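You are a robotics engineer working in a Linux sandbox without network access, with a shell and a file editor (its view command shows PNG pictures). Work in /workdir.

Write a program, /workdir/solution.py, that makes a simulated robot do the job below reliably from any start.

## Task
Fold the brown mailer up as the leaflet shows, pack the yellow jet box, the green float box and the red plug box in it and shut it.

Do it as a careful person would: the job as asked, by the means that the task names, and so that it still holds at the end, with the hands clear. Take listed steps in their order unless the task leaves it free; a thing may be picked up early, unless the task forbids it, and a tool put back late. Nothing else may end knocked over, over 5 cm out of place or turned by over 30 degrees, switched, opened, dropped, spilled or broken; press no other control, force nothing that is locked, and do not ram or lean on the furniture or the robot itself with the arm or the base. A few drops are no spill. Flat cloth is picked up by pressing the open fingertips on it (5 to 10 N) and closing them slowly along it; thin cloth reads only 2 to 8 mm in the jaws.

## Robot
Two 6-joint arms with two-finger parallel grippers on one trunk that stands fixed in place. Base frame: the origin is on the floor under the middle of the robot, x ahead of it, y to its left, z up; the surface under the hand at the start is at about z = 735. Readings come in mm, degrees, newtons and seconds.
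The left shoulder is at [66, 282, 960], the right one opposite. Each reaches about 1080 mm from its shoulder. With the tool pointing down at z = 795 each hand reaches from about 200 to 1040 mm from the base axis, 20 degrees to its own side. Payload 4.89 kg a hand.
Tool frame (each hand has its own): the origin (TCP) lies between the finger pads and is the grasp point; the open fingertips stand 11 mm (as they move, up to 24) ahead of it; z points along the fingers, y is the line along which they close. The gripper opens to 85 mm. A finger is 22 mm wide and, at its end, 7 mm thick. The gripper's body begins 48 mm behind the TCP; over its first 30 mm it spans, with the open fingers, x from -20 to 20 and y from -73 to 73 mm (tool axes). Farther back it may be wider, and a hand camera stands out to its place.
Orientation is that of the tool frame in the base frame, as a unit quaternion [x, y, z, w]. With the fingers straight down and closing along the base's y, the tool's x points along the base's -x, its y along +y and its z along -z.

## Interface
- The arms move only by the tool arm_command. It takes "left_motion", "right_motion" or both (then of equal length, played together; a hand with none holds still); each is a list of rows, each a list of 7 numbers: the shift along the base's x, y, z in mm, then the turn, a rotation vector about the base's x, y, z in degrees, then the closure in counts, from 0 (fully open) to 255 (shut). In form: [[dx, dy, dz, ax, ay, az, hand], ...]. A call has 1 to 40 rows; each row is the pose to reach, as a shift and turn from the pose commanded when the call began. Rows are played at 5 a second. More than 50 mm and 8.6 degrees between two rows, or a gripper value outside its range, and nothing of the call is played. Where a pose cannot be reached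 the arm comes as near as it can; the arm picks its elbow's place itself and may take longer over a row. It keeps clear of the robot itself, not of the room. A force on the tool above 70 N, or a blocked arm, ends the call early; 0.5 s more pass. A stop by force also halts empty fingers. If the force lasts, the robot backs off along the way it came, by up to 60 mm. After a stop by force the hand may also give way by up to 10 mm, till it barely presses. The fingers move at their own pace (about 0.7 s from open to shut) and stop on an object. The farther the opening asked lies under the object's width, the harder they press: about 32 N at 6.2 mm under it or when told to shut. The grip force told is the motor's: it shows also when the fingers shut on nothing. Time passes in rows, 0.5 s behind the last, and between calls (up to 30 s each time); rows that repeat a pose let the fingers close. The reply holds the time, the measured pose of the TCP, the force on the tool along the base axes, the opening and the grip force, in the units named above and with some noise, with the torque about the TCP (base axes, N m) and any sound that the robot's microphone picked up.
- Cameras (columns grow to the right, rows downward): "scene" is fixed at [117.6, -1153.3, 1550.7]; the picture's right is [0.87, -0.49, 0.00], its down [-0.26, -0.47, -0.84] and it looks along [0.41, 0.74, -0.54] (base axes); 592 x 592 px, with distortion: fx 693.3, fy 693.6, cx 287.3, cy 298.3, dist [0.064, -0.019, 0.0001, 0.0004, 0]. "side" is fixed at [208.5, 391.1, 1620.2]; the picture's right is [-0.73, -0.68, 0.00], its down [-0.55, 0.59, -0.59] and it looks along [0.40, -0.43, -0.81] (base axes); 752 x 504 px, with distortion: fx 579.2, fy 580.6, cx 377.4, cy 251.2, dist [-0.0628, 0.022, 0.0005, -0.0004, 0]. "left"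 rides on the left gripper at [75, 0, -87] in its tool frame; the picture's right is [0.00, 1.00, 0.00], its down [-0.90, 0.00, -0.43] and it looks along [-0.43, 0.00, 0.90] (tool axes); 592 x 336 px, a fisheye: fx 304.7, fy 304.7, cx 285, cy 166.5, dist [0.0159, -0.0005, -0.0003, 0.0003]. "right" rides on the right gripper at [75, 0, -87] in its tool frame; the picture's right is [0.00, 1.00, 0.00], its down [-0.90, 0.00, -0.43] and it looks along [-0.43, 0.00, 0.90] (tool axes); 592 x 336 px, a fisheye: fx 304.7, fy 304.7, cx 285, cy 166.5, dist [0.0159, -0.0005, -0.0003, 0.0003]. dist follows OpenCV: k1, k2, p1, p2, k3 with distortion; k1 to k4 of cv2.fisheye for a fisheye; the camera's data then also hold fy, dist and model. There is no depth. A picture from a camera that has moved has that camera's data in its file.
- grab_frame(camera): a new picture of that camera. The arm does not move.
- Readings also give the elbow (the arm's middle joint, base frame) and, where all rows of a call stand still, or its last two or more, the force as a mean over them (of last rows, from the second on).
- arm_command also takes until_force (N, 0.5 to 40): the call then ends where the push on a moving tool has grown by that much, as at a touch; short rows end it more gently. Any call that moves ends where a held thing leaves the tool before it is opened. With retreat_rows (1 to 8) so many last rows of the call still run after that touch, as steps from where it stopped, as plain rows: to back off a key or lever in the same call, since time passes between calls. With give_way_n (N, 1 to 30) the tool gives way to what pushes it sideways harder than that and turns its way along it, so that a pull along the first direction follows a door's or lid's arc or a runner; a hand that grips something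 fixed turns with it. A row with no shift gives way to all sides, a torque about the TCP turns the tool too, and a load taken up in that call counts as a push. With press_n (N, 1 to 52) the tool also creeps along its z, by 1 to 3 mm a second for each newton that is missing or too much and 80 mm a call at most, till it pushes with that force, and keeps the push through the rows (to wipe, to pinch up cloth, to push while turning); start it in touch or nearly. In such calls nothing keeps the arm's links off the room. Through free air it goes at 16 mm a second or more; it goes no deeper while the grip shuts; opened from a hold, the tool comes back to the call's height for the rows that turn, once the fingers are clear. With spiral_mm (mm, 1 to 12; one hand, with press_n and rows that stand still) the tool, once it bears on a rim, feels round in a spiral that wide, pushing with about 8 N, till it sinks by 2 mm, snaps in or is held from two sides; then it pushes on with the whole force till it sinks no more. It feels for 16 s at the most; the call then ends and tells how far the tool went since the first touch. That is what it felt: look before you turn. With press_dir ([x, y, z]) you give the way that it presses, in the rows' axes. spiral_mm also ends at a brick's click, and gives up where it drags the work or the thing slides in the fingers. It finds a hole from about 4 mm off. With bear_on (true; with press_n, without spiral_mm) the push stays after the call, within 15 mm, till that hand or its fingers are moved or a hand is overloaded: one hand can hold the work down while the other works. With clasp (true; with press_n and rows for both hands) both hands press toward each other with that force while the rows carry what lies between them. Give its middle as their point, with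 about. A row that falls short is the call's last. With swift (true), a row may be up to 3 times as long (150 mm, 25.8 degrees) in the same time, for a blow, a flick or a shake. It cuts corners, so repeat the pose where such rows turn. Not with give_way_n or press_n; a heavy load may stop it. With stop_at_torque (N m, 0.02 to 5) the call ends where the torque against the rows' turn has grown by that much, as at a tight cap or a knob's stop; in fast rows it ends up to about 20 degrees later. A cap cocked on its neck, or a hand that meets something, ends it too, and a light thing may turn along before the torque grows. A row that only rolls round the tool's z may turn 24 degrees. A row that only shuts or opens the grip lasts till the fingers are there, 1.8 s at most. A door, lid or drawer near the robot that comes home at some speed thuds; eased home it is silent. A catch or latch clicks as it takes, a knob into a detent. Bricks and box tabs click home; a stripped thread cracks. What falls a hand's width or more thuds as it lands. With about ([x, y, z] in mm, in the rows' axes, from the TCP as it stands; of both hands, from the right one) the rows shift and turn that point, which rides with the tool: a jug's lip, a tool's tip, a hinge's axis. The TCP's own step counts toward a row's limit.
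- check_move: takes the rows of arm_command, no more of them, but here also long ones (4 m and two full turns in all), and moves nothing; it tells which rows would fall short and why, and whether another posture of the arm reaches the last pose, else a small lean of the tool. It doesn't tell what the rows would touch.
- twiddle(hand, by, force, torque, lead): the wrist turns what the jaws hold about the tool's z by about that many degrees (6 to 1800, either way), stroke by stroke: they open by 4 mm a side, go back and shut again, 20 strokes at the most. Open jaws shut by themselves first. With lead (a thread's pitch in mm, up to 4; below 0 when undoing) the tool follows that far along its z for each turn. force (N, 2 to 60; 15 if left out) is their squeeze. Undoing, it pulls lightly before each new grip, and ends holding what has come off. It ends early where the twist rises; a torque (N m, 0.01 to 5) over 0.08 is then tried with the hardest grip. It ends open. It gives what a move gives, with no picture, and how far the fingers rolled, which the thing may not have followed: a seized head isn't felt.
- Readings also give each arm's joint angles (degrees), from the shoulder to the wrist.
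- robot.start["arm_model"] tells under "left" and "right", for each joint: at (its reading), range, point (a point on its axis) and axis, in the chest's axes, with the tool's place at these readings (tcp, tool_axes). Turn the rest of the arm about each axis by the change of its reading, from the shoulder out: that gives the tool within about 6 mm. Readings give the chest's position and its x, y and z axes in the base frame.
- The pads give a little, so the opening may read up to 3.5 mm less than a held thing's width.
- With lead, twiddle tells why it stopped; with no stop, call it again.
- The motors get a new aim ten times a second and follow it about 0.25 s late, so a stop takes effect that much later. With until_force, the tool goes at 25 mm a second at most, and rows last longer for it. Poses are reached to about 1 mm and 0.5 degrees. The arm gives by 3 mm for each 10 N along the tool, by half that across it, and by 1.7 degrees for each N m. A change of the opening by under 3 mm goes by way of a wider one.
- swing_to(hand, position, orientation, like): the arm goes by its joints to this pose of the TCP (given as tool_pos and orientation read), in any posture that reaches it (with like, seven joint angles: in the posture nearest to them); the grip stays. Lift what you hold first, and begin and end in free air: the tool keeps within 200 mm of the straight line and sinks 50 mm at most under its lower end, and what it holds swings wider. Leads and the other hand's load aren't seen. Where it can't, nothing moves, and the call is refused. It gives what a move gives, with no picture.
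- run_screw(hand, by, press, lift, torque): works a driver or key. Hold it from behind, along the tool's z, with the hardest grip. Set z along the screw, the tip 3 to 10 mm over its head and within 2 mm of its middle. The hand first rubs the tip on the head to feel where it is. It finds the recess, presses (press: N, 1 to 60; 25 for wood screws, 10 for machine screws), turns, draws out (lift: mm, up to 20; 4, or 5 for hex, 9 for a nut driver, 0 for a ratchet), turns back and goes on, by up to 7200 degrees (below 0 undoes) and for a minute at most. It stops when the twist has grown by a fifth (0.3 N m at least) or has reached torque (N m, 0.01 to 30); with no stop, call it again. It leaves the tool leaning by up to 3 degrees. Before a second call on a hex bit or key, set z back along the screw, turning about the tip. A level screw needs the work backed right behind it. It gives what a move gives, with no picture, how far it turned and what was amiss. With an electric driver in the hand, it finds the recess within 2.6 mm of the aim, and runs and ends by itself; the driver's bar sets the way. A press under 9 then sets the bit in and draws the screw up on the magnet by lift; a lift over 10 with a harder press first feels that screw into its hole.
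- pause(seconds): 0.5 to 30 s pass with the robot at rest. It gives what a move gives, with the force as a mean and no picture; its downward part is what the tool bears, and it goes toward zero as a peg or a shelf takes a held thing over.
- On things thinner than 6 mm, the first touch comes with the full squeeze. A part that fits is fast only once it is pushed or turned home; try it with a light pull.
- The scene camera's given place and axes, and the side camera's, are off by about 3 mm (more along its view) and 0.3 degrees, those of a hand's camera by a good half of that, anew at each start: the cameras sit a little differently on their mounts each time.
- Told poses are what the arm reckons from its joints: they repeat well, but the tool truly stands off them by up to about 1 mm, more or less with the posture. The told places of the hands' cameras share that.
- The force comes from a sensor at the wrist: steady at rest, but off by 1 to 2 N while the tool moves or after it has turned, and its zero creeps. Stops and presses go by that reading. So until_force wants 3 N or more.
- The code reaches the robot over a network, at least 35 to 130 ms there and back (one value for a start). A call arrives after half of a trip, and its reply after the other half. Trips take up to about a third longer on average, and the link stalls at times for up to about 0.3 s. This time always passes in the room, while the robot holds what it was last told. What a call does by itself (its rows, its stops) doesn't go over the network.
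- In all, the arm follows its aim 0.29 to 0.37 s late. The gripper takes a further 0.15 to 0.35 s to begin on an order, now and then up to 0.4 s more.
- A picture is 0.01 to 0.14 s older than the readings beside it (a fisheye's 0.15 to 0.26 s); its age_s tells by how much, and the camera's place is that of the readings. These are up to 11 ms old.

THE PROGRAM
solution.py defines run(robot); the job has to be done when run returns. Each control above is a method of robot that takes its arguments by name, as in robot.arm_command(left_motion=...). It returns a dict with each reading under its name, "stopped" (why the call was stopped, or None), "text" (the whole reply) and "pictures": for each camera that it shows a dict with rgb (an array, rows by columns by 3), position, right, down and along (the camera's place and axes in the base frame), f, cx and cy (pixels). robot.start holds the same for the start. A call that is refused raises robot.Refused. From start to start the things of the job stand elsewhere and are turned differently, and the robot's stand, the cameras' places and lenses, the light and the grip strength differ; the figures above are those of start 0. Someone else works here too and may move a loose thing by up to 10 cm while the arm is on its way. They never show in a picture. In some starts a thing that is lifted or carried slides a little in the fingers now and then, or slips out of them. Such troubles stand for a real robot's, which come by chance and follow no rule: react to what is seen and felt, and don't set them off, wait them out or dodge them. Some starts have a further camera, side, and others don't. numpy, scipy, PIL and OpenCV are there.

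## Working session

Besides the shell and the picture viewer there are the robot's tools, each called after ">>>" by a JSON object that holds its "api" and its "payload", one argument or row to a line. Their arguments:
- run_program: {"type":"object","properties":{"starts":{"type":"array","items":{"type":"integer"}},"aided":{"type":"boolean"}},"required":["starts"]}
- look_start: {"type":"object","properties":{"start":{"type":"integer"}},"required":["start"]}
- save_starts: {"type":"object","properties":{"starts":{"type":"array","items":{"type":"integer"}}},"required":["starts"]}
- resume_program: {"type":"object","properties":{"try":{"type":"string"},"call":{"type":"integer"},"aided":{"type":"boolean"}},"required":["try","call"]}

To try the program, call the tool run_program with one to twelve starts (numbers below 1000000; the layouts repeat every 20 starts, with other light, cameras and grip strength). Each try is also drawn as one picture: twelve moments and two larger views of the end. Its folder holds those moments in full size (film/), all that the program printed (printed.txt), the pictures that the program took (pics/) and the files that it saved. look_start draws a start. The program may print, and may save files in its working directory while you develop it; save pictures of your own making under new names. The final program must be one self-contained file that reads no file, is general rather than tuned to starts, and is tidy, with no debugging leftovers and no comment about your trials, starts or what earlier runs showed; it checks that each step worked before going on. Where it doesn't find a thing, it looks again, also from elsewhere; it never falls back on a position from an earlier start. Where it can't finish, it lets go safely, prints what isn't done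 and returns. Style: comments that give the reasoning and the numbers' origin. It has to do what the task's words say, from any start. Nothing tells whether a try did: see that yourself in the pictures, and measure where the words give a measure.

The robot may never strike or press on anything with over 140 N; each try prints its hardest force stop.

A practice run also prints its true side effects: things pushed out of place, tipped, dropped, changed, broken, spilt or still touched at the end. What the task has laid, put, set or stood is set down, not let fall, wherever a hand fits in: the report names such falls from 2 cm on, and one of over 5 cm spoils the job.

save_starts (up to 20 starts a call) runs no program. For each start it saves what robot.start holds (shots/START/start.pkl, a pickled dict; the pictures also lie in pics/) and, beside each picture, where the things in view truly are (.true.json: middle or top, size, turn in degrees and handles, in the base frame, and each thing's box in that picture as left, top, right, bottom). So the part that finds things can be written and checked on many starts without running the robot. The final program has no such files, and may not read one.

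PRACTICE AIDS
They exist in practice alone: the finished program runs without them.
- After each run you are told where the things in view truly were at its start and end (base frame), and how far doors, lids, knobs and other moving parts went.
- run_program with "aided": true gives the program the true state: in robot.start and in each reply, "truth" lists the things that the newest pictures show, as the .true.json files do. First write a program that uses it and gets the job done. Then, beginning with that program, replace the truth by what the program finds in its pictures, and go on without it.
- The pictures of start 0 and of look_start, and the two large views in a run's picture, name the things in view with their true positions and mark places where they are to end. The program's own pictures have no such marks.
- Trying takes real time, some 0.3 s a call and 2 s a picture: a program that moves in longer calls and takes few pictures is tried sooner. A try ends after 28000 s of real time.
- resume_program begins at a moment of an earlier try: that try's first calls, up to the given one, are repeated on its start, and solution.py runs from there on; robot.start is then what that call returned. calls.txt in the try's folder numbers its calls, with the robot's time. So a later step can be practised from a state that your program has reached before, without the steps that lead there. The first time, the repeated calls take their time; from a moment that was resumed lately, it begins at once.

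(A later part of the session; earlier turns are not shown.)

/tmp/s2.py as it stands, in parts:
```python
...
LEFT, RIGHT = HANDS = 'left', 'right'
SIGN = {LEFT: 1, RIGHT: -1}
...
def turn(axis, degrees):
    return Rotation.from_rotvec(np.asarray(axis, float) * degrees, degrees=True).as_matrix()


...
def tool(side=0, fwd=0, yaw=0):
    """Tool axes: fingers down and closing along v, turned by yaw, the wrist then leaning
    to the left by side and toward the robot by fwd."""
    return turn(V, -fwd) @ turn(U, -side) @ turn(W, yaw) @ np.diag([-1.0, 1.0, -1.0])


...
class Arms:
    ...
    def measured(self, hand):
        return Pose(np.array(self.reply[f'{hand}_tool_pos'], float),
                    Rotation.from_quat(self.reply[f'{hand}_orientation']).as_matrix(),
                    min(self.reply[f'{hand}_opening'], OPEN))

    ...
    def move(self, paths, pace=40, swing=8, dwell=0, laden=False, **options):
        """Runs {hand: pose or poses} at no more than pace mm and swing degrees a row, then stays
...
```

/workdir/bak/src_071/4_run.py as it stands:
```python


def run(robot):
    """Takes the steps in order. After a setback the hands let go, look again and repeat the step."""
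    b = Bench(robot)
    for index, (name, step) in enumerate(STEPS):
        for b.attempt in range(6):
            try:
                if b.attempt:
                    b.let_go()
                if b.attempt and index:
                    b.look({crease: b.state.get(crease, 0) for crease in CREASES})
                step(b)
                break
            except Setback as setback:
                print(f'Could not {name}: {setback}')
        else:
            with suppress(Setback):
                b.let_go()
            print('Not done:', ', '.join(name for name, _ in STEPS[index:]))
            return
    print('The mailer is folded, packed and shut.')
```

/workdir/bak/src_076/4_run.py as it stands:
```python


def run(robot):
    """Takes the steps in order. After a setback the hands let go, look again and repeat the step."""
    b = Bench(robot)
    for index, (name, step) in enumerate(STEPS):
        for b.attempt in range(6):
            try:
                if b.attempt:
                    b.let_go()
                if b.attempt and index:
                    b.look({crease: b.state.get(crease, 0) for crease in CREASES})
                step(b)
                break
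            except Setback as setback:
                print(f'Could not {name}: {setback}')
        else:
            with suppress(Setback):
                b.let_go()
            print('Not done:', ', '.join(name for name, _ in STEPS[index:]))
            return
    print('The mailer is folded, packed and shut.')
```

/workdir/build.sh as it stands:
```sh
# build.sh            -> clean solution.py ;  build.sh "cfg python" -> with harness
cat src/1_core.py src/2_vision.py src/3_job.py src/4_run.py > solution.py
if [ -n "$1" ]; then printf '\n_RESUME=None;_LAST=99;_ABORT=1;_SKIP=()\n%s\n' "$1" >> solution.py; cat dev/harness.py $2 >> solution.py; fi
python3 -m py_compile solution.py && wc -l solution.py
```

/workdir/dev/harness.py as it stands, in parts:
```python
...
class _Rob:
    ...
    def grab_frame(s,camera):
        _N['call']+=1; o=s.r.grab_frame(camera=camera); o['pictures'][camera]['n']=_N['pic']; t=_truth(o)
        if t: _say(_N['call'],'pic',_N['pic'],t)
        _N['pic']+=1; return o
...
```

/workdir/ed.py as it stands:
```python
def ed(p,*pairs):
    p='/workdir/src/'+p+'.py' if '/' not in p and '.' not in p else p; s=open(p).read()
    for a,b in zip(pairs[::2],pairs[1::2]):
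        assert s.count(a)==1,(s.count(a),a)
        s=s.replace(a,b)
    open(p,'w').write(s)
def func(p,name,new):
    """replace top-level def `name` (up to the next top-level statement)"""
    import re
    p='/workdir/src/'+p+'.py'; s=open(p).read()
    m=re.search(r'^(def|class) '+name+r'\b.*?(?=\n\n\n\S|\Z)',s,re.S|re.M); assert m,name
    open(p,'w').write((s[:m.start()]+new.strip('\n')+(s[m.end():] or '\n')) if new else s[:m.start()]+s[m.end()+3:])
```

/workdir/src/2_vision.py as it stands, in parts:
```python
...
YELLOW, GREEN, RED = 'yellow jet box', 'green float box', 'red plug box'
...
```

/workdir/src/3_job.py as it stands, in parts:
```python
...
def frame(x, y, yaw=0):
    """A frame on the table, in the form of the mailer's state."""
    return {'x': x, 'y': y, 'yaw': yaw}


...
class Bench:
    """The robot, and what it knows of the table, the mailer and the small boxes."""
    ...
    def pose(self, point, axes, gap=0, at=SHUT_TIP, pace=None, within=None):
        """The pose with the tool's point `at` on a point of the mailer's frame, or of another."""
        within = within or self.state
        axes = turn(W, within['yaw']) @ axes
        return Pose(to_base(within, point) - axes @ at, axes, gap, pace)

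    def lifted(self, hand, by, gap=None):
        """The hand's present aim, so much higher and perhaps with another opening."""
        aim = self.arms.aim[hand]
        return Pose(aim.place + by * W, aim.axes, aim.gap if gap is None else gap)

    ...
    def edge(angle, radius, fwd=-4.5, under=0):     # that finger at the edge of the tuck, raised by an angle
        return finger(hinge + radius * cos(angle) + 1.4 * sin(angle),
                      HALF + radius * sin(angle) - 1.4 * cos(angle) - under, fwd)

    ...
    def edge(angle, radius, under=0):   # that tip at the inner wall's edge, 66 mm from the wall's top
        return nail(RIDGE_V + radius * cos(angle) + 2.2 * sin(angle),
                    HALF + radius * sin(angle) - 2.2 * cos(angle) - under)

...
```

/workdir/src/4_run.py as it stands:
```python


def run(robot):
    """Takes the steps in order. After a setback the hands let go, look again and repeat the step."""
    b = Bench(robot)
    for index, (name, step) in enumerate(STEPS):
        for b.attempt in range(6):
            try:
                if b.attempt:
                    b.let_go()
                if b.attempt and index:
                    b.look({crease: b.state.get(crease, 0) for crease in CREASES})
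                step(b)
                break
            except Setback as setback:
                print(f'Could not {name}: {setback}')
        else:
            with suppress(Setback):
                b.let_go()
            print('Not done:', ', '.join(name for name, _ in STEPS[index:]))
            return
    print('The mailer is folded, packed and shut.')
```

```bash
cd /workdir && python3 - <<'E'
from ed import func
func('3_job','lay_flat','''
def lay_flat(b, hand, name):
    """A box that has slipped may stand on edge, 45 mm high or more. Spread fingertips lay it down, but
    pass over one that lies flat. Their strokes rise as its side does, or it would only slide. By turns
    they go away from the mailer and from the table's edge."""
    yaw = (SIGN[hand] * 90, 0)[b.attempt % 2]
    strokes = [point for x in range(-45, 0, 10) for point in ((x, 0, 28), (x + 28, 0, 47), (x, 0, 47))]
    above, *sweep = (b.pose(turn(W, yaw) @ point, tool(0, 0, -yaw), 30, within=frame(*b.spots[name]))
                     for point in [(-45, 0, 100), *strokes])
    b.move({hand: above})
    b.move({hand: sweep}, pace=5, until_force=6)
    b.move({hand: b.lifted(hand, 70)})
''')
E
cat > dev/flat.py <<'E'
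def run(robot):
    robot.start={**robot.start,'pictures':{}}
    b=Bench(_Rob(robot)); b.state=frame(610,89,5); b.attempt=2; b.spots[GREEN]=b.arms.measured(LEFT).place[:2]+[0,45]
    lay_flat(b,LEFT,GREEN); robot.grab_frame(camera='left')
E
sh build.sh "_ABORT=1" dev/flat.py
```

```text
1414 solution.py
```

>>> {"api": "resume_program", "payload": {
  "try": "078_start8000",
  "call": 308
}}

```text
start 8000: the program ran to its end; ended at 596 s after 6 calls; force stops 0; side effects: none; picture: runs/079_start8000/film.png
truly, at the start (base frame, mm): brown mailer middle [636.0, -62.0, 736.0], turned -79.0 degrees; yellow jet box middle [610.0, 318.0, 743.0], turned 139.0 degrees; brown mailer inside top [640.0, -62.0, 738.0], turned -79.0 degrees; green float box middle [765.0, 219.0, 747.0], turned -18.0 degrees; red plug box middle [721.0, -391.0, 746.0], turned 62.0 degrees; mailer leaflet middle [903.0, -438.0, 868.0], turned -84.0 degrees; brown mailer left inner wall middle [601.0, 127.0, 736.0], turned to 0.0 degrees (shut 90.0, open 0.0); brown mailer left wall top middle [607.0, 92.0, 736.0], turned to 0.0 degrees (shut 90.0, open 0.0); brown mailer right inner wall middle [671.0, -251.0, 736.0], turned to 0.0 degrees (shut 90.0, open 0.0); brown mailer left outer wall middle [614.0, 57.0, 736.0], turned to -0.0 degrees (shut 90.0, open 0.0); brown mailer left back ear middle [700.0, 60.0, 736.0], turned to 0.0 degrees (shut 90.0, open 0.0); brown mailer right wall top middle [664.0, -217.0, 736.0], turned to 0.0 degrees (shut 90.0, open 0.0); brown mailer left front ear middle [532.0, 29.0, 736.0], turned to -0.0 degrees (shut 90.0, open 0.0); brown mailer left lid wing middle [786.0, 68.0, 736.0], turned to 0.0 degrees (shut 90.0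, open 0.0); brown mailer right outer wall middle [658.0, -181.0, 736.0], turned to -0.0 degrees (shut 90.0, open 0.0); brown mailer right back ear middle [739.0, -154.0, 736.0], turned to 0.0 degrees (shut 90.0, open 0.0)
truly, at the end (base frame, mm): brown mailer middle [610.0, 89.0, 736.0], turned -85.0 degrees; yellow jet box middle [612.0, 108.0, 746.0], turned -175.0 degrees; brown mailer inside top [614.0, 89.0, 738.0], turned -85.0 degrees; green float box middle [571.0, 344.0, 747.0], turned 0.0 degrees; red plug box middle [721.0, -391.0, 746.0], turned 62.0 degrees; brown mailer left lid wing middle [665.0, 195.0, 854.0], turned to 0.3 degrees (shut 90.0, open 0.0); brown mailer left wall top middle [603.0, 174.0, 801.0], turned to 93.1 degrees (shut 90.0, open 0.0); brown mailer left outer wall middle [603.0, 177.0, 769.0], turned to 89.6 degrees (shut 90.0, open 0.0); brown mailer left inner wall middle [603.0, 170.0, 769.0], turned to 86.3 degrees (shut 90.0, open 0.0); brown mailer left back ear middle [636.0, 177.0, 770.0], turned to 89.4 degrees (shut 90.0, open 0.0); brown mailer lid middle [674.0, 94.0, 854.0], turned to 0.5 degrees (shut 90.0, open 0.0); brown mailer right lid wing middle [682.0, -6.0, 854.0], turned to 0.4 degrees (shut 90.0, open 0.0); brown mailer tuck flap middle [675.0, 94.0, 934.0], turned to 10.8 degrees (shut 90.0, open 0.0); brown mailer front wall middle [556.0, 84.0, 769.0], turned to 89.8 degrees (shut 90.0, open 0.0); brown mailer back wall middle [667.0, 94.0, 769.0], turned to 84.8 degrees (shut 90.0, open 0.0); brown mailer right wall top middle [617.0, 4.0, 801.0], turned to 92.1 degrees (shut 90.0, open 0.0)
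truly, parts that move: brown mailer left inner wall turns from 90 (shut) to 0 (open) degrees: 0 at the start, 0 to 86.3 on the way, 86.3 at the end; brown mailer left wall top turns from 90 (shut) to 0 (open) degrees: 0 at the start, 0 to 93.2 on the way, 93.1 at the end; brown mailer right inner wall turns from 90 (shut) to 0 (open) degrees: 0 at the start, 0 to 87.3 on the way, 87.3 at the end; brown mailer left outer wall turns from 90 (shut) to 0 (open) degrees: -0 at the start, -0 to 89.6 on the way, 89.6 at the end; brown mailer left back ear turns from 90 (shut) to 0 (open) degrees: 0 at the start, 0 to 89.4 on the way, 89.4 at the end; brown mailer right wall top turns from 90 (shut) to 0 (open) degrees: 0 at the start, 0 to 92.1 on the way, 92.1 at the end; brown mailer left front ear turns from 90 (shut) to 0 (open) degrees: -0 at the start, -0 to -0 on the way, -0 at the end; brown mailer left lid wing turns from 90 (shut) to 0 (open) degrees: 0 at the start, 0 to 0.3 on the way, 0.3 at the end
```

```bash
cd /workdir && sh build.sh && cp solution.py bak/solution_080.py && cp -r src bak/src_080 && grep -c "_RESUME\|_DROP\|truth" solution.py; awk 'length>118' solution.py; diff bak/solution_076.py solution.py
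```

```text
1323 solution.py
0
680a681,693
> def lay_flat(b, hand, name):
>     """A box that has slipped may stand on edge, 45 mm high or more. Spread fingertips lay it down, but
>     pass over one that lies flat. Their strokes rise as its side does, or it would only slide. By turns
>     they go away from the mailer and from the table's edge."""
>     yaw = (SIGN[hand] * 90, 0)[b.attempt % 2]
>     strokes = [point for x in range(-45, 0, 10) for point in ((x, 0, 28), (x + 28, 0, 47), (x, 0, 47))]
>     above, *sweep = (b.pose(turn(W, yaw) @ point, tool(0, 0, -yaw), 30, within=frame(*b.spots[name]))
>                      for point in [(-45, 0, 100), *strokes])
>     b.move({hand: above})
>     b.move({hand: sweep}, pace=5, until_force=6)
>     b.move({hand: b.lifted(hand, 70)})
> 
> 
682a696,697
>     if b.attempt > 1:
>         lay_flat(b, hand, name)
```

>>> {"api": "run_program", "payload": {
  "starts": [10001,10002,10006,10010,10011,10012,10013,10015,10005,10007,10009,10017]
}}

```text
start 10001: the program ran to its end; ended at 616 s after 296 calls; force stops 0; side effects: none; picture: runs/080_start10001/film.png
truly, at the start (base frame, mm): brown mailer middle [734.0, 43.0, 736.0], turned -101.0 degrees; yellow jet box middle [776.0, 414.0, 743.0], turned 51.0 degrees; brown mailer inside top [738.0, 42.0, 738.0], turned -101.0 degrees; green float box middle [585.0, 206.0, 747.0], turned 27.0 degrees; red plug box middle [745.0, -287.0, 746.0], turned 130.0 degrees; brown mailer right front ear middle [630.0, -47.0, 736.0], turned to -0.0 degrees (shut 90.0, open 0.0); brown mailer right inner wall middle [697.0, -146.0, 736.0], turned to 0.0 degrees (shut 90.0, open 0.0); brown mailer right wall top middle [704.0, -111.0, 736.0], turned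 to 0.0 degrees (shut 90.0, open 0.0); brown mailer right outer wall middle [711.0, -76.0, 736.0], turned to -0.0 degrees (shut 90.0, open 0.0); brown mailer front wall middle [649.0, 60.0, 736.0], turned to 0.0 degrees (shut 90.0, open 0.0); brown mailer right back ear middle [797.0, -80.0, 736.0], turned to 0.0 degrees (shut 90.0, open 0.0); brown mailer left inner wall middle [771.0, 231.0, 736.0], turned to 0.0 degrees (shut 90.0, open 0.0); brown mailer left wall top middle [764.0, 197.0, 736.0], turned to 0.0 degrees (shut 90.0, open 0.0); brown mailer back wall middle [819.0, 26.0, 736.0], turned to -0.0 degrees (shut 90.0, open 0.0); brown mailer left front ear middle [672.0, 166.0, 736.0], turned to -0.0 degrees (shut 90.0, open 0.0); brown mailer left outer wall middle [757.0, 162.0, 736.0], turned to -0.0 degrees (shut 90.0, open 0.0)
truly, at the end (base frame, mm): brown mailer middle [609.0, 103.0, 736.0], turned -91.0 degrees; yellow jet box middle [613.0, 124.0, 746.0], turned 0.0 degrees; brown mailer inside top [613.0, 103.0, 738.0], turned -91.0 degrees; green float box middle [612.0, 132.0, 767.0], turned -1.0 degrees; red plug box middle [611.0, 72.0, 749.0], turned 179.0 degrees; brown mailer left wall top middle [610.0, 188.0, 801.0], turned to 93.0 degrees (shut 90.0, open 0.0); brown mailer right wall top middle [607.0, 18.0, 801.0], turned to 92.8 degrees (shut 90.0, open 0.0); brown mailer left outer wall middle [610.0, 191.0, 769.0], turned to 89.6 degrees (shut 90.0, open 0.0); brown mailer right outer wall middle [607.0, 14.0, 769.0], turned to 89.6 degrees (shut 90.0, open 0.0); brown mailer left lid wing middle [613.0, 180.0, 775.0], turned to 90.4 degrees (shut 90.0, open 0.0); brown mailer right lid wing middle [610.0, 26.0, 775.0], turned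 to 90.8 degrees (shut 90.0, open 0.0); brown mailer left front ear middle [580.0, 188.0, 768.0], turned to 89.5 degrees (shut 90.0, open 0.0); brown mailer left inner wall middle [610.0, 184.0, 769.0], turned to 86.4 degrees (shut 90.0, open 0.0); brown mailer right front ear middle [577.0, 18.0, 768.0], turned to 89.5 degrees (shut 90.0, open 0.0); brown mailer right inner wall middle [607.0, 21.0, 769.0], turned to 86.6 degrees (shut 90.0, open 0.0); brown mailer left back ear middle [641.0, 187.0, 768.0], turned to 89.5 degrees (shut 90.0, open 0.0)
truly, parts that move: brown mailer right front ear turns from 90 (shut) to 0 (open) degrees: -0 at the start, -62.9 to 159.8 on the way, 89.5 at the end; brown mailer right inner wall turns from 90 (shut) to 0 (open) degrees: 0 at the start, 0 to 135.1 on the way, 86.6 at the end; brown mailer right wall top turns from 90 (shut) to 0 (open) degrees: 0 at the start, -0.8 to 93.1 on the way, 92.8 at the end; brown mailer right outer wall turns from 90 (shut) to 0 (open) degrees: -0 at the start, -0 to 90.4 on the way, 89.6 at the end; brown mailer front wall turns from 90 (shut) to 0 (open) degrees: 0 at the start, 0 to 158.9 on the way, 89.7 at the end; brown mailer right back ear turns from 90 (shut) to 0 (open) degrees: 0 at the start, -73.2 to 155.1 on the way, 89.5 at the end; brown mailer left inner wall turns from 90 (shut) to 0 (open) degrees: 0 at the start, 0 to 109.9 on the way, 86.4 at the end; brown mailer left wall top turns from 90 (shut) to 0 (open) degrees: 0 at the start, -0.8 to 94.1 on the way, 93 at the end
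The mailer is folded, packed and shut.

start 10002: the program ran to its end; ended at 616 s after 305 calls; force stops 0; side effects: none; picture: runs/080_start10002/film.png
truly, at the start (base frame, mm): brown mailer middle [700.0, 43.0, 736.0], turned -98.0 degrees; yellow jet box middle [862.0, 292.0, 743.0], turned 70.0 degrees; brown mailer inside top [704.0, 43.0, 738.0], turned -98.0 degrees; green float box middle [699.0, 460.0, 747.0], turned -29.0 degrees; red plug box middle [716.0, -252.0, 746.0], turned 12.0 degrees; brown mailer right inner wall middle [674.0, -147.0, 736.0], turned to 0.0 degrees (shut 90.0, open 0.0); brown mailer right wall top middle [679.0, -112.0, 736.0], turned to 0.0 degrees (shut 90.0, open 0.0); brown mailer right outer wall middle [684.0, -77.0, 736.0], turned to -0.0 degrees (shut 90.0, open 0.0); brown mailer right front ear middle [601.0, -53.0, 736.0], turned to -0.0 degrees (shut 90.0, open 0.0); brown mailer right back ear middle [770.0, -76.0, 736.0], turned to 0.0 degrees (shut 90.0, open 0.0); brown mailer right lid wing middle [857.0, -80.0, 736.0], turned to 0.0 degrees (shut 90.0, open 0.0); brown mailer front wall middle [615.0, 55.0, 736.0], turned to 0.0 degrees (shut 90.0, open 0.0); brown mailer back wall middle [786.0, 32.0, 736.0], turned to -0.0 degrees (shut 90.0, open 0.0); brown mailer lid middle [870.0, 20.0, 736.0], turned to -0.0 degrees (shut 90.0, open 0.0); brown mailer left inner wall middle [726.0, 234.0, 736.0], turned to 0.0 degrees (shut 90.0, open 0.0); brown mailer left wall top middle [721.0, 199.0, 736.0], turned to 0.0 degrees (shut 90.0, open 0.0)
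truly, at the end (base frame, mm): brown mailer middle [647.0, 122.0, 736.0], turned -93.0 degrees; yellow jet box middle [650.0, 141.0, 746.0], turned -3.0 degrees; brown mailer inside top [651.0, 122.0, 738.0], turned -93.0 degrees; green float box middle [651.0, 150.0, 767.0], turned -3.0 degrees; red plug box middle [650.0, 91.0, 749.0], turned -3.0 degrees; brown mailer left wall top middle [652.0, 207.0, 801.0], turned to 91.2 degrees (shut 90.0, open 0.0); brown mailer right wall top middle [642.0, 37.0, 802.0], turned to 90.1 degrees (shut 90.0, open 0.0); brown mailer left outer wall middle [652.0, 210.0, 769.0], turned to 89.6 degrees (shut 90.0, open 0.0); brown mailer left lid wing middle [654.0, 198.0, 775.0], turned to 90.7 degrees (shut 90.0, open 0.0); brown mailer right outer wall middle [642.0, 33.0, 769.0], turned to 89.6 degrees (shut 90.0, open 0.0); brown mailer left inner wall middle [652.0, 203.0, 769.0], turned to 88.2 degrees (shut 90.0, open 0.0); brown mailer left front ear middle [622.0, 209.0, 768.0], turned to 89.5 degrees (shut 90.0, open 0.0); brown mailer right lid wing middle [645.0, 45.0, 775.0], turned to 90.9 degrees (shut 90.0, open 0.0); brown mailer right inner wall middle [643.0, 41.0, 770.0], turned to 89.3 degrees (shut 90.0, open 0.0); brown mailer right front ear middle [612.0, 39.0, 768.0], turned to 89.5 degrees (shut 90.0, open 0.0); brown mailer left back ear middle [682.0, 205.0, 767.0], turned to 89.5 degrees (shut 90.0, open 0.0)
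truly, parts that move: brown mailer right inner wall turns from 90 (shut) to 0 (open) degrees: 0 at the start, 0 to 133.1 on the way, 89.3 at the end; brown mailer right wall top turns from 90 (shut) to 0 (open) degrees: 0 at the start, -0.8 to 90.5 on the way, 90.1 at the end; brown mailer right outer wall turns from 90 (shut) to 0 (open) degrees: -0 at the start, -0 to 90.4 on the way, 89.6 at the end; brown mailer right front ear turns from 90 (shut) to 0 (open) degrees: -0 at the start, -68.4 to 158.9 on the way, 89.5 at the end; brown mailer right back ear turns from 90 (shut) to 0 (open) degrees: 0 at the start, -69.6 to 154.3 on the way, 89.5 at the end; brown mailer right lid wing turns from 90 (shut) to 0 (open) degrees: 0 at the start, 0 to 160.7 on the way, 90.9 at the end; brown mailer front wall turns from 90 (shut) to 0 (open) degrees: 0 at the start, 0 to 160.5 on the way, 89.4 at the end; brown mailer back wall turns from 90 (shut) to 0 (open) degrees: -0 at the start, -0 to 160.6 on the way, 90.4 at the end
The mailer is folded, packed and shut.

start 10006: the program ran to its end; ended at 580 s after 272 calls; force stops 0; side effects: none; picture: runs/080_start10006/film.png
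truly, at the start (base frame, mm): brown mailer middle [528.0, -129.0, 736.0], turned -84.0 degrees; yellow jet box middle [597.0, 257.0, 743.0], turned -41.0 degrees; brown mailer inside top [532.0, -129.0, 738.0], turned -84.0 degrees; green float box middle [685.0, 160.0, 747.0], turned -88.0 degrees; red plug box middle [443.0, -527.0, 746.0], turned -32.0 degrees; mailer leaflet middle [735.0, -465.0, 868.0], turned -85.0 degrees; brown mailer right inner wall middle [548.0, -320.0, 736.0], turned to 0.0 degrees (shut 90.0, open 0.0); brown mailer right wall top middle [544.0, -285.0, 736.0], turned to 0.0 degrees (shut 90.0, open 0.0); brown mailer right outer wall middle [541.0, -250.0, 736.0], turned to -0.0 degrees (shut 90.0, open 0.0); brown mailer right back ear middle [624.0, -229.0, 736.0], turned to 0.0 degrees (shut 90.0, open 0.0); brown mailer right lid wing middle [709.0, -212.0, 736.0], turned to 0.0 degrees (shut 90.0, open 0.0); brown mailer right front ear middle [455.0, -247.0, 736.0], turned to -0.0 degrees (shut 90.0, open 0.0); brown mailer back wall middle [614.0, -120.0, 736.0], turned to -0.0 degrees (shut 90.0, open 0.0); brown mailer left inner wall middle [508.0, 62.0, 736.0], turned to 0.0 degrees (shut 90.0, open 0.0); brown mailer left wall top middle [511.0, 27.0, 736.0], turned to 0.0 degrees (shut 90.0, open 0.0); brown mailer lid middle [698.0, -111.0, 736.0], turned to -0.0 degrees (shut 90.0, open 0.0)
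truly, at the end (base frame, mm): brown mailer middle [487.0, -37.0, 736.0], turned -93.0 degrees; yellow jet box middle [489.0, -18.0, 746.0], turned -4.0 degrees; brown mailer inside top [491.0, -37.0, 738.0], turned -93.0 degrees; green float box middle [489.0, -8.0, 767.0], turned -4.0 degrees; red plug box middle [489.0, -68.0, 749.0], turned -4.0 degrees; brown mailer left wall top middle [492.0, 48.0, 801.0], turned to 90.7 degrees (shut 90.0, open 0.0); brown mailer right wall top middle [482.0, -122.0, 801.0], turned to 91.2 degrees (shut 90.0, open 0.0); brown mailer left outer wall middle [492.0, 51.0, 769.0], turned to 89.6 degrees (shut 90.0, open 0.0); brown mailer left lid wing middle [493.0, 40.0, 775.0], turned to 89.4 degrees (shut 90.0, open 0.0); brown mailer right outer wall middle [482.0, -126.0, 769.0], turned to 89.6 degrees (shut 90.0, open 0.0); brown mailer left front ear middle [461.0, 49.0, 768.0], turned to 89.5 degrees (shut 90.0, open 0.0); brown mailer left inner wall middle [491.0, 44.0, 769.0], turned to 88.6 degrees (shut 90.0, open 0.0); brown mailer right lid wing middle [484.0, -114.0, 775.0], turned to 90.8 degrees (shut 90.0, open 0.0); brown mailer right front ear middle [452.0, -121.0, 768.0], turned to 89.5 degrees (shut 90.0, open 0.0); brown mailer right inner wall middle [482.0, -118.0, 769.0], turned to 88.1 degrees (shut 90.0, open 0.0); brown mailer left back ear middle [521.0, 46.0, 767.0], turned to 89.5 degrees (shut 90.0, open 0.0)
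truly, parts that move: brown mailer right inner wall turns from 90 (shut) to 0 (open) degrees: 0 at the start, 0 to 102.4 on the way, 88.1 at the end; brown mailer right wall top turns from 90 (shut) to 0 (open) degrees: 0 at the start, -0.9 to 92 on the way, 91.2 at the end; brown mailer right outer wall turns from 90 (shut) to 0 (open) degrees: -0 at the start, -0 to 90.4 on the way, 89.6 at the end; brown mailer right back ear turns from 90 (shut) to 0 (open) degrees: 0 at the start, -71.5 to 154.6 on the way, 89.5 at the end; brown mailer right lid wing turns from 90 (shut) to 0 (open) degrees: 0 at the start, 0 to 160.3 on the way, 90.8 at the end; brown mailer right front ear turns from 90 (shut) to 0 (open) degrees: -0 at the start, -74.9 to 156.7 on the way, 89.5 at the end; brown mailer back wall turns from 90 (shut) to 0 (open) degrees: -0 at the start, -0 to 161.1 on the way, 91.2 at the end; brown mailer left inner wall turns from 90 (shut) to 0 (open) degrees: 0 at the start, 0 to 103.7 on the way, 88.6 at the end
The mailer is folded, packed and shut.

start 10010: the program ran to its end; ended at 650 s after 314 calls; force stops 0; side effects: none; picture: runs/080_start10010/film.png
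truly, at the start (base frame, mm): brown mailer middle [555.0, -82.0, 736.0], turned -70.0 degrees; yellow jet box middle [544.0, 219.0, 743.0], turned 162.0 degrees; brown mailer inside top [559.0, -81.0, 738.0], turned -70.0 degrees; green float box middle [644.0, 203.0, 747.0], turned 26.0 degrees; red plug box middle [492.0, -338.0, 746.0], turned 139.0 degrees; brown mailer right wall top middle [608.0, -230.0, 736.0], turned to 0.0 degrees (shut 90.0, open 0.0); brown mailer right inner wall middle [620.0, -263.0, 736.0], turned to 0.0 degrees (shut 90.0, open 0.0); brown mailer right outer wall middle [596.0, -196.0, 736.0], turned to -0.0 degrees (shut 90.0, open 0.0); brown mailer right back ear middle [672.0, -155.0, 736.0], turned to 0.0 degrees (shut 90.0, open 0.0); brown mailer right front ear middle [512.0, -213.0, 736.0], turned to -0.0 degrees (shut 90.0, open 0.0); brown mailer right lid wing middle [751.0, -119.0, 736.0], turned to 0.0 degrees (shut 90.0, open 0.0); brown mailer back wall middle [637.0, -53.0, 736.0], turned to -0.0 degrees (shut 90.0, open 0.0); brown mailer front wall middle [474.0, -111.0, 736.0], turned to 0.0 degrees (shut 90.0, open 0.0); mailer leaflet middle [836.0, -442.0, 868.0], turned -87.0 degrees; brown mailer lid middle [717.0, -24.0, 736.0], turned to -0.0 degrees (shut 90.0, open 0.0); brown mailer left lid wing middle [682.0, 71.0, 736.0], turned to 0.0 degrees (shut 90.0, open 0.0)
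truly, at the end (base frame, mm): brown mailer middle [524.0, -12.0, 736.0], turned -91.0 degrees; yellow jet box middle [527.0, 13.0, 746.0], turned 180.0 degrees; brown mailer inside top [528.0, -12.0, 738.0], turned -91.0 degrees; green float box middle [527.0, 21.0, 767.0], turned 0.0 degrees; red plug box middle [528.0, -44.0, 749.0], turned 179.0 degrees; brown mailer left wall top middle [526.0, 73.0, 801.0], turned to 90.6 degrees (shut 90.0, open 0.0); brown mailer right wall top middle [523.0, -97.0, 801.0], turned to 92.5 degrees (shut 90.0, open 0.0); brown mailer left outer wall middle [526.0, 76.0, 769.0], turned to 89.6 degrees (shut 90.0, open 0.0); brown mailer left lid wing middle [527.0, 65.0, 775.0], turned to 89.8 degrees (shut 90.0, open 0.0); brown mailer right outer wall middle [523.0, -101.0, 769.0], turned to 89.6 degrees (shut 90.0, open 0.0); brown mailer left front ear middle [495.0, 73.0, 768.0], turned to 89.5 degrees (shut 90.0, open 0.0); brown mailer left inner wall middle [526.0, 69.0, 769.0], turned to 88.7 degrees (shut 90.0, open 0.0); brown mailer right lid wing middle [524.0, -89.0, 775.0], turned to 90.2 degrees (shut 90.0, open 0.0); brown mailer right front ear middle [492.0, -97.0, 768.0], turned to 89.5 degrees (shut 90.0, open 0.0); brown mailer right inner wall middle [523.0, -93.0, 769.0], turned to 86.9 degrees (shut 90.0, open 0.0); brown mailer left back ear middle [555.0, 73.0, 767.0], turned to 89.5 degrees (shut 90.0, open 0.0)
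truly, parts that move: brown mailer right wall top turns from 90 (shut) to 0 (open) degrees: 0 at the start, -0.9 to 94.5 on the way, 92.5 at the end; brown mailer right inner wall turns from 90 (shut) to 0 (open) degrees: 0 at the start, 0 to 109.7 on the way, 86.9 at the end; brown mailer right outer wall turns from 90 (shut) to 0 (open) degrees: -0 at the start, -0 to 90.4 on the way, 89.6 at the end; brown mailer right back ear turns from 90 (shut) to 0 (open) degrees: 0 at the start, -70.9 to 153.7 on the way, 89.5 at the end; brown mailer right front ear turns from 90 (shut) to 0 (open) degrees: -0 at the start, -73.5 to 158.3 on the way, 89.5 at the end; brown mailer right lid wing turns from 90 (shut) to 0 (open) degrees: 0 at the start, 0 to 159.1 on the way, 90.2 at the end; brown mailer back wall turns from 90 (shut) to 0 (open) degrees: -0 at the start, -0 to 160.9 on the way, 91.2 at the end; brown mailer front wall turns from 90 (shut) to 0 (open) degrees: 0 at the start, 0 to 161.7 on the way, 89.2 at the end
The mailer is folded, packed and shut.

start 10011: the program ran to its end; ended at 610 s after 308 calls; force stops 0; side effects: none; picture: runs/080_start10011/film.png
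truly, at the start (base frame, mm): brown mailer middle [597.0, 108.0, 736.0], turned -62.0 degrees; yellow jet box middle [618.0, 336.0, 743.0], turned -170.0 degrees; brown mailer inside top [601.0, 110.0, 738.0], turned -62.0 degrees; green float box middle [745.0, 469.0, 747.0], turned 38.0 degrees; red plug box middle [660.0, -151.0, 746.0], turned -10.0 degrees; brown mailer left lid wing middle [701.0, 278.0, 736.0], turned to 0.0 degrees (shut 90.0, open 0.0); brown mailer left back ear middle [621.0, 244.0, 736.0], turned to 0.0 degrees (shut 90.0, open 0.0); brown mailer left inner wall middle [507.0, 278.0, 736.0], turned to 0.0 degrees (shut 90.0, open 0.0); brown mailer right front ear middle [573.0, -28.0, 736.0], turned to -0.0 degrees (shut 90.0, open 0.0); brown mailer left wall top middle [523.0, 247.0, 736.0], turned to 0.0 degrees (shut 90.0, open 0.0); brown mailer left outer wall middle [540.0, 215.0, 736.0], turned to -0.0 degrees (shut 90.0, open 0.0); brown mailer right outer wall middle [654.0, 1.0, 736.0], turned to -0.0 degrees (shut 90.0, open 0.0); brown mailer front wall middle [521.0, 68.0, 736.0], turned to 0.0 degrees (shut 90.0, open 0.0); brown mailer right wall top middle [671.0, -30.0, 736.0], turned to 0.0 degrees (shut 90.0, open 0.0); brown mailer right inner wall middle [687.0, -61.0, 736.0], turned to 0.0 degrees (shut 90.0, open 0.0); brown mailer lid middle [748.0, 189.0, 736.0], turned to -0.0 degrees (shut 90.0, open 0.0)
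truly, at the end (base frame, mm): brown mailer middle [568.0, 131.0, 736.0], turned -88.0 degrees; yellow jet box middle [570.0, 151.0, 746.0], turned -178.0 degrees; brown mailer inside top [572.0, 131.0, 738.0], turned -88.0 degrees; green float box middle [569.0, 160.0, 767.0], turned 3.0 degrees; red plug box middle [572.0, 100.0, 749.0], turned 2.0 degrees; brown mailer left wall top middle [565.0, 216.0, 801.0], turned to 92.8 degrees (shut 90.0, open 0.0); brown mailer right wall top middle [571.0, 46.0, 801.0], turned to 92.5 degrees (shut 90.0, open 0.0); brown mailer left outer wall middle [565.0, 219.0, 769.0], turned to 89.6 degrees (shut 90.0, open 0.0); brown mailer left lid wing middle [567.0, 208.0, 775.0], turned to 90.0 degrees (shut 90.0, open 0.0); brown mailer right outer wall middle [571.0, 43.0, 769.0], turned to 89.6 degrees (shut 90.0, open 0.0); brown mailer right lid wing middle [573.0, 54.0, 775.0], turned to 90.5 degrees (shut 90.0, open 0.0); brown mailer left front ear middle [535.0, 215.0, 768.0], turned to 89.5 degrees (shut 90.0, open 0.0); brown mailer left inner wall middle [565.0, 212.0, 769.0], turned to 86.6 degrees (shut 90.0, open 0.0); brown mailer right inner wall middle [571.0, 50.0, 769.0], turned to 86.8 degrees (shut 90.0, open 0.0); brown mailer right front ear middle [541.0, 45.0, 768.0], turned to 89.5 degrees (shut 90.0, open 0.0); brown mailer left back ear middle [595.0, 217.0, 767.0], turned to 89.5 degrees (shut 90.0, open 0.0)
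truly, parts that move: brown mailer left lid wing turns from 90 (shut) to 0 (open) degrees: 0 at the start, 0 to 159.1 on the way, 90 at the end; brown mailer left back ear turns from 90 (shut) to 0 (open) degrees: 0 at the start, -71.3 to 156.8 on the way, 89.5 at the end; brown mailer left inner wall turns from 90 (shut) to 0 (open) degrees: 0 at the start, 0 to 135.8 on the way, 86.6 at the end; brown mailer right front ear turns from 90 (shut) to 0 (open) degrees: -0 at the start, -71.6 to 157.3 on the way, 89.5 at the end; brown mailer left wall top turns from 90 (shut) to 0 (open) degrees: 0 at the start, -0.9 to 93 on the way, 92.8 at the end; brown mailer left outer wall turns from 90 (shut) to 0 (open) degrees: -0 at the start, -0 to 90.4 on the way, 89.6 at the end; brown mailer right outer wall turns from 90 (shut) to 0 (open) degrees: -0 at the start, -0.1 to 90.4 on the way, 89.6 at the end; brown mailer front wall turns from 90 (shut) to 0 (open) degrees: 0 at the start, 0 to 161.2 on the way, 89.8 at the end
The mailer is folded, packed and shut.

start 10012: the program ran to its end; ended at 610 s after 294 calls; force stops 0; side effects: none; picture: runs/080_start10012/film.png
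truly, at the start (base frame, mm): brown mailer middle [545.0, -15.0, 736.0], turned -69.0 degrees; yellow jet box middle [498.0, 269.0, 743.0], turned 94.0 degrees; brown mailer inside top [548.0, -14.0, 738.0], turned -69.0 degrees; green float box middle [780.0, 346.0, 747.0], turned 125.0 degrees; red plug box middle [582.0, -302.0, 746.0], turned 124.0 degrees; brown mailer right inner wall middle [615.0, -194.0, 736.0], turned to 0.0 degrees (shut 90.0, open 0.0); brown mailer right wall top middle [602.0, -161.0, 736.0], turned to 0.0 degrees (shut 90.0, open 0.0); brown mailer right outer wall middle [589.0, -128.0, 736.0], turned to -0.0 degrees (shut 90.0, open 0.0); brown mailer right back ear middle [663.0, -85.0, 736.0], turned to 0.0 degrees (shut 90.0, open 0.0); mailer leaflet middle [796.0, -423.0, 868.0], turned -83.0 degrees; brown mailer right front ear middle [505.0, -147.0, 736.0], turned to -0.0 degrees (shut 90.0, open 0.0); brown mailer right lid wing middle [741.0, -47.0, 736.0], turned to 0.0 degrees (shut 90.0, open 0.0); brown mailer left inner wall middle [474.0, 164.0, 736.0], turned to 0.0 degrees (shut 90.0, open 0.0); brown mailer left wall top middle [487.0, 131.0, 736.0], turned to 0.0 degrees (shut 90.0, open 0.0); brown mailer back wall middle [625.0, 17.0, 736.0], turned to -0.0 degrees (shut 90.0, open 0.0); brown mailer left back ear middle [584.0, 117.0, 736.0], turned to 0.0 degrees (shut 90.0, open 0.0)
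truly, at the end (base frame, mm): brown mailer middle [524.0, 14.0, 736.0], turned -85.0 degrees; yellow jet box middle [526.0, 39.0, 746.0], turned -174.0 degrees; brown mailer inside top [528.0, 15.0, 738.0], turned -85.0 degrees; green float box middle [525.0, 47.0, 767.0], turned -175.0 degrees; red plug box middle [529.0, -15.0, 749.0], turned -175.0 degrees; brown mailer left wall top middle [517.0, 99.0, 801.0], turned to 90.9 degrees (shut 90.0, open 0.0); brown mailer right wall top middle [531.0, -71.0, 801.0], turned to 93.4 degrees (shut 90.0, open 0.0); brown mailer left outer wall middle [516.0, 102.0, 769.0], turned to 89.6 degrees (shut 90.0, open 0.0); brown mailer right outer wall middle [531.0, -74.0, 769.0], turned to 89.6 degrees (shut 90.0, open 0.0); brown mailer left lid wing middle [520.0, 91.0, 775.0], turned to 89.4 degrees (shut 90.0, open 0.0); brown mailer right lid wing middle [532.0, -62.0, 775.0], turned to 90.7 degrees (shut 90.0, open 0.0); brown mailer left inner wall middle [517.0, 95.0, 769.0], turned to 88.4 degrees (shut 90.0, open 0.0); brown mailer right front ear middle [501.0, -73.0, 768.0], turned to 89.5 degrees (shut 90.0, open 0.0); brown mailer right inner wall middle [530.0, -67.0, 769.0], turned to 85.9 degrees (shut 90.0, open 0.0); brown mailer right back ear middle [561.0, -68.0, 768.0], turned to 89.5 degrees (shut 90.0, open 0.0); brown mailer left back ear middle [547.0, 102.0, 768.0], turned to 89.5 degrees (shut 90.0, open 0.0)
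truly, parts that move: brown mailer right inner wall turns from 90 (shut) to 0 (open) degrees: 0 at the start, 0 to 100.1 on the way, 85.9 at the end; brown mailer right wall top turns from 90 (shut) to 0 (open) degrees: 0 at the start, -0.9 to 97.9 on the way, 93.4 at the end; brown mailer right outer wall turns from 90 (shut) to 0 (open) degrees: -0 at the start, -0 to 90.4 on the way, 89.6 at the end; brown mailer right back ear turns from 90 (shut) to 0 (open) degrees: 0 at the start, -72.7 to 154.4 on the way, 89.5 at the end; brown mailer right front ear turns from 90 (shut) to 0 (open) degrees: -0 at the start, -75.6 to 159.8 on the way, 89.5 at the end; brown mailer right lid wing turns from 90 (shut) to 0 (open) degrees: 0 at the start, 0 to 160.3 on the way, 90.7 at the end; brown mailer left inner wall turns from 90 (shut) to 0 (open) degrees: 0 at the start, 0 to 136.4 on the way, 88.4 at the end; brown mailer left wall top turns from 90 (shut) to 0 (open) degrees: 0 at the start, -0.9 to 92.3 on the way, 90.9 at the end
The mailer is folded, packed and shut.

start 10013: the program ran to its end; ended at 579 s after 282 calls; force stops 0; side effects: none; picture: runs/080_start10013/film.png
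truly, at the start (base frame, mm): brown mailer middle [701.0, 120.0, 736.0], turned -88.0 degrees; yellow jet box middle [756.0, 441.0, 743.0], turned -6.0 degrees; brown mailer inside top [705.0, 120.0, 738.0], turned -88.0 degrees; green float box middle [599.0, 438.0, 747.0], turned 172.0 degrees; red plug box middle [612.0, -331.0, 746.0], turned -159.0 degrees; brown mailer right inner wall middle [707.0, -72.0, 736.0], turned to 0.0 degrees (shut 90.0, open 0.0); brown mailer right wall top middle [706.0, -36.0, 736.0], turned to 0.0 degrees (shut 90.0, open 0.0); brown mailer right front ear middle [620.0, 9.0, 736.0], turned to -0.0 degrees (shut 90.0, open 0.0); brown mailer right outer wall middle [705.0, -1.0, 736.0], turned to -0.0 degrees (shut 90.0, open 0.0); brown mailer left inner wall middle [696.0, 312.0, 736.0], turned to 0.0 degrees (shut 90.0, open 0.0); brown mailer left wall top middle [697.0, 277.0, 736.0], turned to 0.0 degrees (shut 90.0, open 0.0); brown mailer right back ear middle [790.0, 14.0, 736.0], turned to 0.0 degrees (shut 90.0, open 0.0); mailer leaflet middle [857.0, -329.0, 868.0], turned -90.0 degrees; brown mailer left outer wall middle [698.0, 241.0, 736.0], turned to -0.0 degrees (shut 90.0, open 0.0); brown mailer front wall middle [615.0, 118.0, 736.0], turned to 0.0 degrees (shut 90.0, open 0.0); brown mailer left front ear middle [613.0, 226.0, 736.0], turned to -0.0 degrees (shut 90.0, open 0.0)
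truly, at the end (base frame, mm): brown mailer middle [610.0, 114.0, 736.0], turned -93.0 degrees; yellow jet box middle [613.0, 134.0, 746.0], turned -3.0 degrees; brown mailer inside top [614.0, 113.0, 738.0], turned -93.0 degrees; green float box middle [614.0, 142.0, 767.0], turned 178.0 degrees; red plug box middle [613.0, 82.0, 749.0], turned 177.0 degrees; brown mailer left wall top middle [614.0, 199.0, 801.0], turned to 90.6 degrees (shut 90.0, open 0.0); brown mailer right wall top middle [606.0, 28.0, 801.0], turned to 92.5 degrees (shut 90.0, open 0.0); brown mailer left outer wall middle [614.0, 202.0, 769.0], turned to 89.6 degrees (shut 90.0, open 0.0); brown mailer right outer wall middle [606.0, 25.0, 769.0], turned to 89.6 degrees (shut 90.0, open 0.0); brown mailer left lid wing middle [617.0, 190.0, 775.0], turned to 90.0 degrees (shut 90.0, open 0.0); brown mailer right lid wing middle [610.0, 37.0, 775.0], turned to 91.0 degrees (shut 90.0, open 0.0); brown mailer left inner wall middle [614.0, 195.0, 769.0], turned to 88.7 degrees (shut 90.0, open 0.0); brown mailer left front ear middle [584.0, 200.0, 768.0], turned to 89.5 degrees (shut 90.0, open 0.0); brown mailer right inner wall middle [606.0, 32.0, 769.0], turned to 86.9 degrees (shut 90.0, open 0.0); brown mailer left back ear middle [644.0, 197.0, 768.0], turned to 89.5 degrees (shut 90.0, open 0.0); brown mailer lid middle [612.0, 113.0, 799.0], turned to 93.1 degrees (shut 90.0, open 0.0)
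truly, parts that move: brown mailer right inner wall turns from 90 (shut) to 0 (open) degrees: 0 at the start, 0 to 131.2 on the way, 86.9 at the end; brown mailer right wall top turns from 90 (shut) to 0 (open) degrees: 0 at the start, -0.8 to 92.8 on the way, 92.5 at the end; brown mailer right front ear turns from 90 (shut) to 0 (open) degrees: -0 at the start, -69.1 to 158.1 on the way, 89.5 at the end; brown mailer right outer wall turns from 90 (shut) to 0 (open) degrees: -0 at the start, -0 to 90.4 on the way, 89.6 at the end; brown mailer left inner wall turns from 90 (shut) to 0 (open) degrees: 0 at the start, 0 to 132 on the way, 88.7 at the end; brown mailer left wall top turns from 90 (shut) to 0 (open) degrees: 0 at the start, -0.8 to 93.1 on the way, 90.6 at the end; brown mailer right back ear turns from 90 (shut) to 0 (open) degrees: 0 at the start, -73.1 to 157.1 on the way, 89.5 at the end; brown mailer left outer wall turns from 90 (shut) to 0 (open) degrees: -0 at the start, -0 to 90.5 on the way, 89.6 at the end
The mailer is folded, packed and shut.

start 10015: the program ran to its end; ended at 613 s after 300 calls; force stops 0; side effects: none; picture: runs/080_start10015/film.png
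truly, at the start (base frame, mm): brown mailer middle [600.0, 40.0, 736.0], turned -88.0 degrees; yellow jet box middle [500.0, 207.0, 743.0], turned -21.0 degrees; brown mailer inside top [604.0, 40.0, 738.0], turned -88.0 degrees; green float box middle [718.0, 290.0, 747.0], turned -166.0 degrees; red plug box middle [567.0, -465.0, 746.0], turned -22.0 degrees; mailer leaflet middle [837.0, -485.0, 868.0], turned -89.0 degrees; brown mailer left inner wall middle [594.0, 232.0, 736.0], turned to 0.0 degrees (shut 90.0, open 0.0); brown mailer left wall top middle [595.0, 196.0, 736.0], turned to 0.0 degrees (shut 90.0, open 0.0); brown mailer left outer wall middle [596.0, 161.0, 736.0], turned to -0.0 degrees (shut 90.0, open 0.0); brown mailer right inner wall middle [607.0, -152.0, 736.0], turned to 0.0 degrees (shut 90.0, open 0.0); brown mailer left back ear middle [682.0, 151.0, 736.0], turned to 0.0 degrees (shut 90.0, open 0.0); brown mailer left front ear middle [512.0, 145.0, 736.0], turned to -0.0 degrees (shut 90.0, open 0.0); brown mailer right wall top middle [606.0, -117.0, 736.0], turned to 0.0 degrees (shut 90.0, open 0.0); brown mailer right back ear middle [689.0, -66.0, 736.0], turned to 0.0 degrees (shut 90.0, open 0.0); brown mailer left lid wing middle [768.0, 147.0, 736.0], turned to 0.0 degrees (shut 90.0, open 0.0); brown mailer right outer wall middle [605.0, -81.0, 736.0], turned to -0.0 degrees (shut 90.0, open 0.0)
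truly, at the end (base frame, mm): brown mailer middle [518.0, -51.0, 736.0], turned -93.0 degrees; yellow jet box middle [521.0, -28.0, 746.0], turned -2.0 degrees; brown mailer inside top [522.0, -51.0, 738.0], turned -93.0 degrees; green float box middle [521.0, -19.0, 767.0], turned 179.0 degrees; red plug box middle [520.0, -82.0, 749.0], turned -3.0 degrees; brown mailer right wall top middle [515.0, -136.0, 801.0], turned to 92.8 degrees (shut 90.0, open 0.0); brown mailer left wall top middle [522.0, 35.0, 801.0], turned to 93.2 degrees (shut 90.0, open 0.0); brown mailer right outer wall middle [515.0, -139.0, 769.0], turned to 89.6 degrees (shut 90.0, open 0.0); brown mailer left outer wall middle [522.0, 38.0, 769.0], turned to 89.6 degrees (shut 90.0, open 0.0); brown mailer right lid wing middle [517.0, -127.0, 775.0], turned to 90.7 degrees (shut 90.0, open 0.0); brown mailer left lid wing middle [524.0, 26.0, 775.0], turned to 91.3 degrees (shut 90.0, open 0.0); brown mailer right front ear middle [485.0, -134.0, 768.0], turned to 89.5 degrees (shut 90.0, open 0.0); brown mailer right inner wall middle [515.0, -132.0, 769.0], turned to 86.6 degrees (shut 90.0, open 0.0); brown mailer left front ear middle [492.0, 36.0, 768.0], turned to 89.5 degrees (shut 90.0, open 0.0); brown mailer left inner wall middle [522.0, 31.0, 769.0], turned to 86.2 degrees (shut 90.0, open 0.0); brown mailer left back ear middle [552.0, 33.0, 767.0], turned to 89.5 degrees (shut 90.0, open 0.0)
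truly, parts that move: brown mailer left inner wall turns from 90 (shut) to 0 (open) degrees: 0 at the start, 0 to 131.9 on the way, 86.2 at the end; brown mailer left wall top turns from 90 (shut) to 0 (open) degrees: 0 at the start, 0 to 94.4 on the way, 93.2 at the end; brown mailer left outer wall turns from 90 (shut) to 0 (open) degrees: -0 at the start, -0 to 90.4 on the way, 89.6 at the end; brown mailer right inner wall turns from 90 (shut) to 0 (open) degrees: 0 at the start, 0 to 136.4 on the way, 86.6 at the end; brown mailer left back ear turns from 90 (shut) to 0 (open) degrees: 0 at the start, -71.8 to 157.3 on the way, 89.5 at the end; brown mailer left front ear turns from 90 (shut) to 0 (open) degrees: -0 at the start, -71.8 to 160.1 on the way, 89.5 at the end; brown mailer right wall top turns from 90 (shut) to 0 (open) degrees: 0 at the start, -0.9 to 94.4 on the way, 92.8 at the end; brown mailer right back ear turns from 90 (shut) to 0 (open) degrees: 0 at the start, -71.8 to 155.8 on the way, 89.5 at the end
The mailer is folded, packed and shut.

start 10005: the program ran to its end; ended at 651 s after 323 calls; force stops 0; side effects: none; picture: runs/080_start10005/film.png
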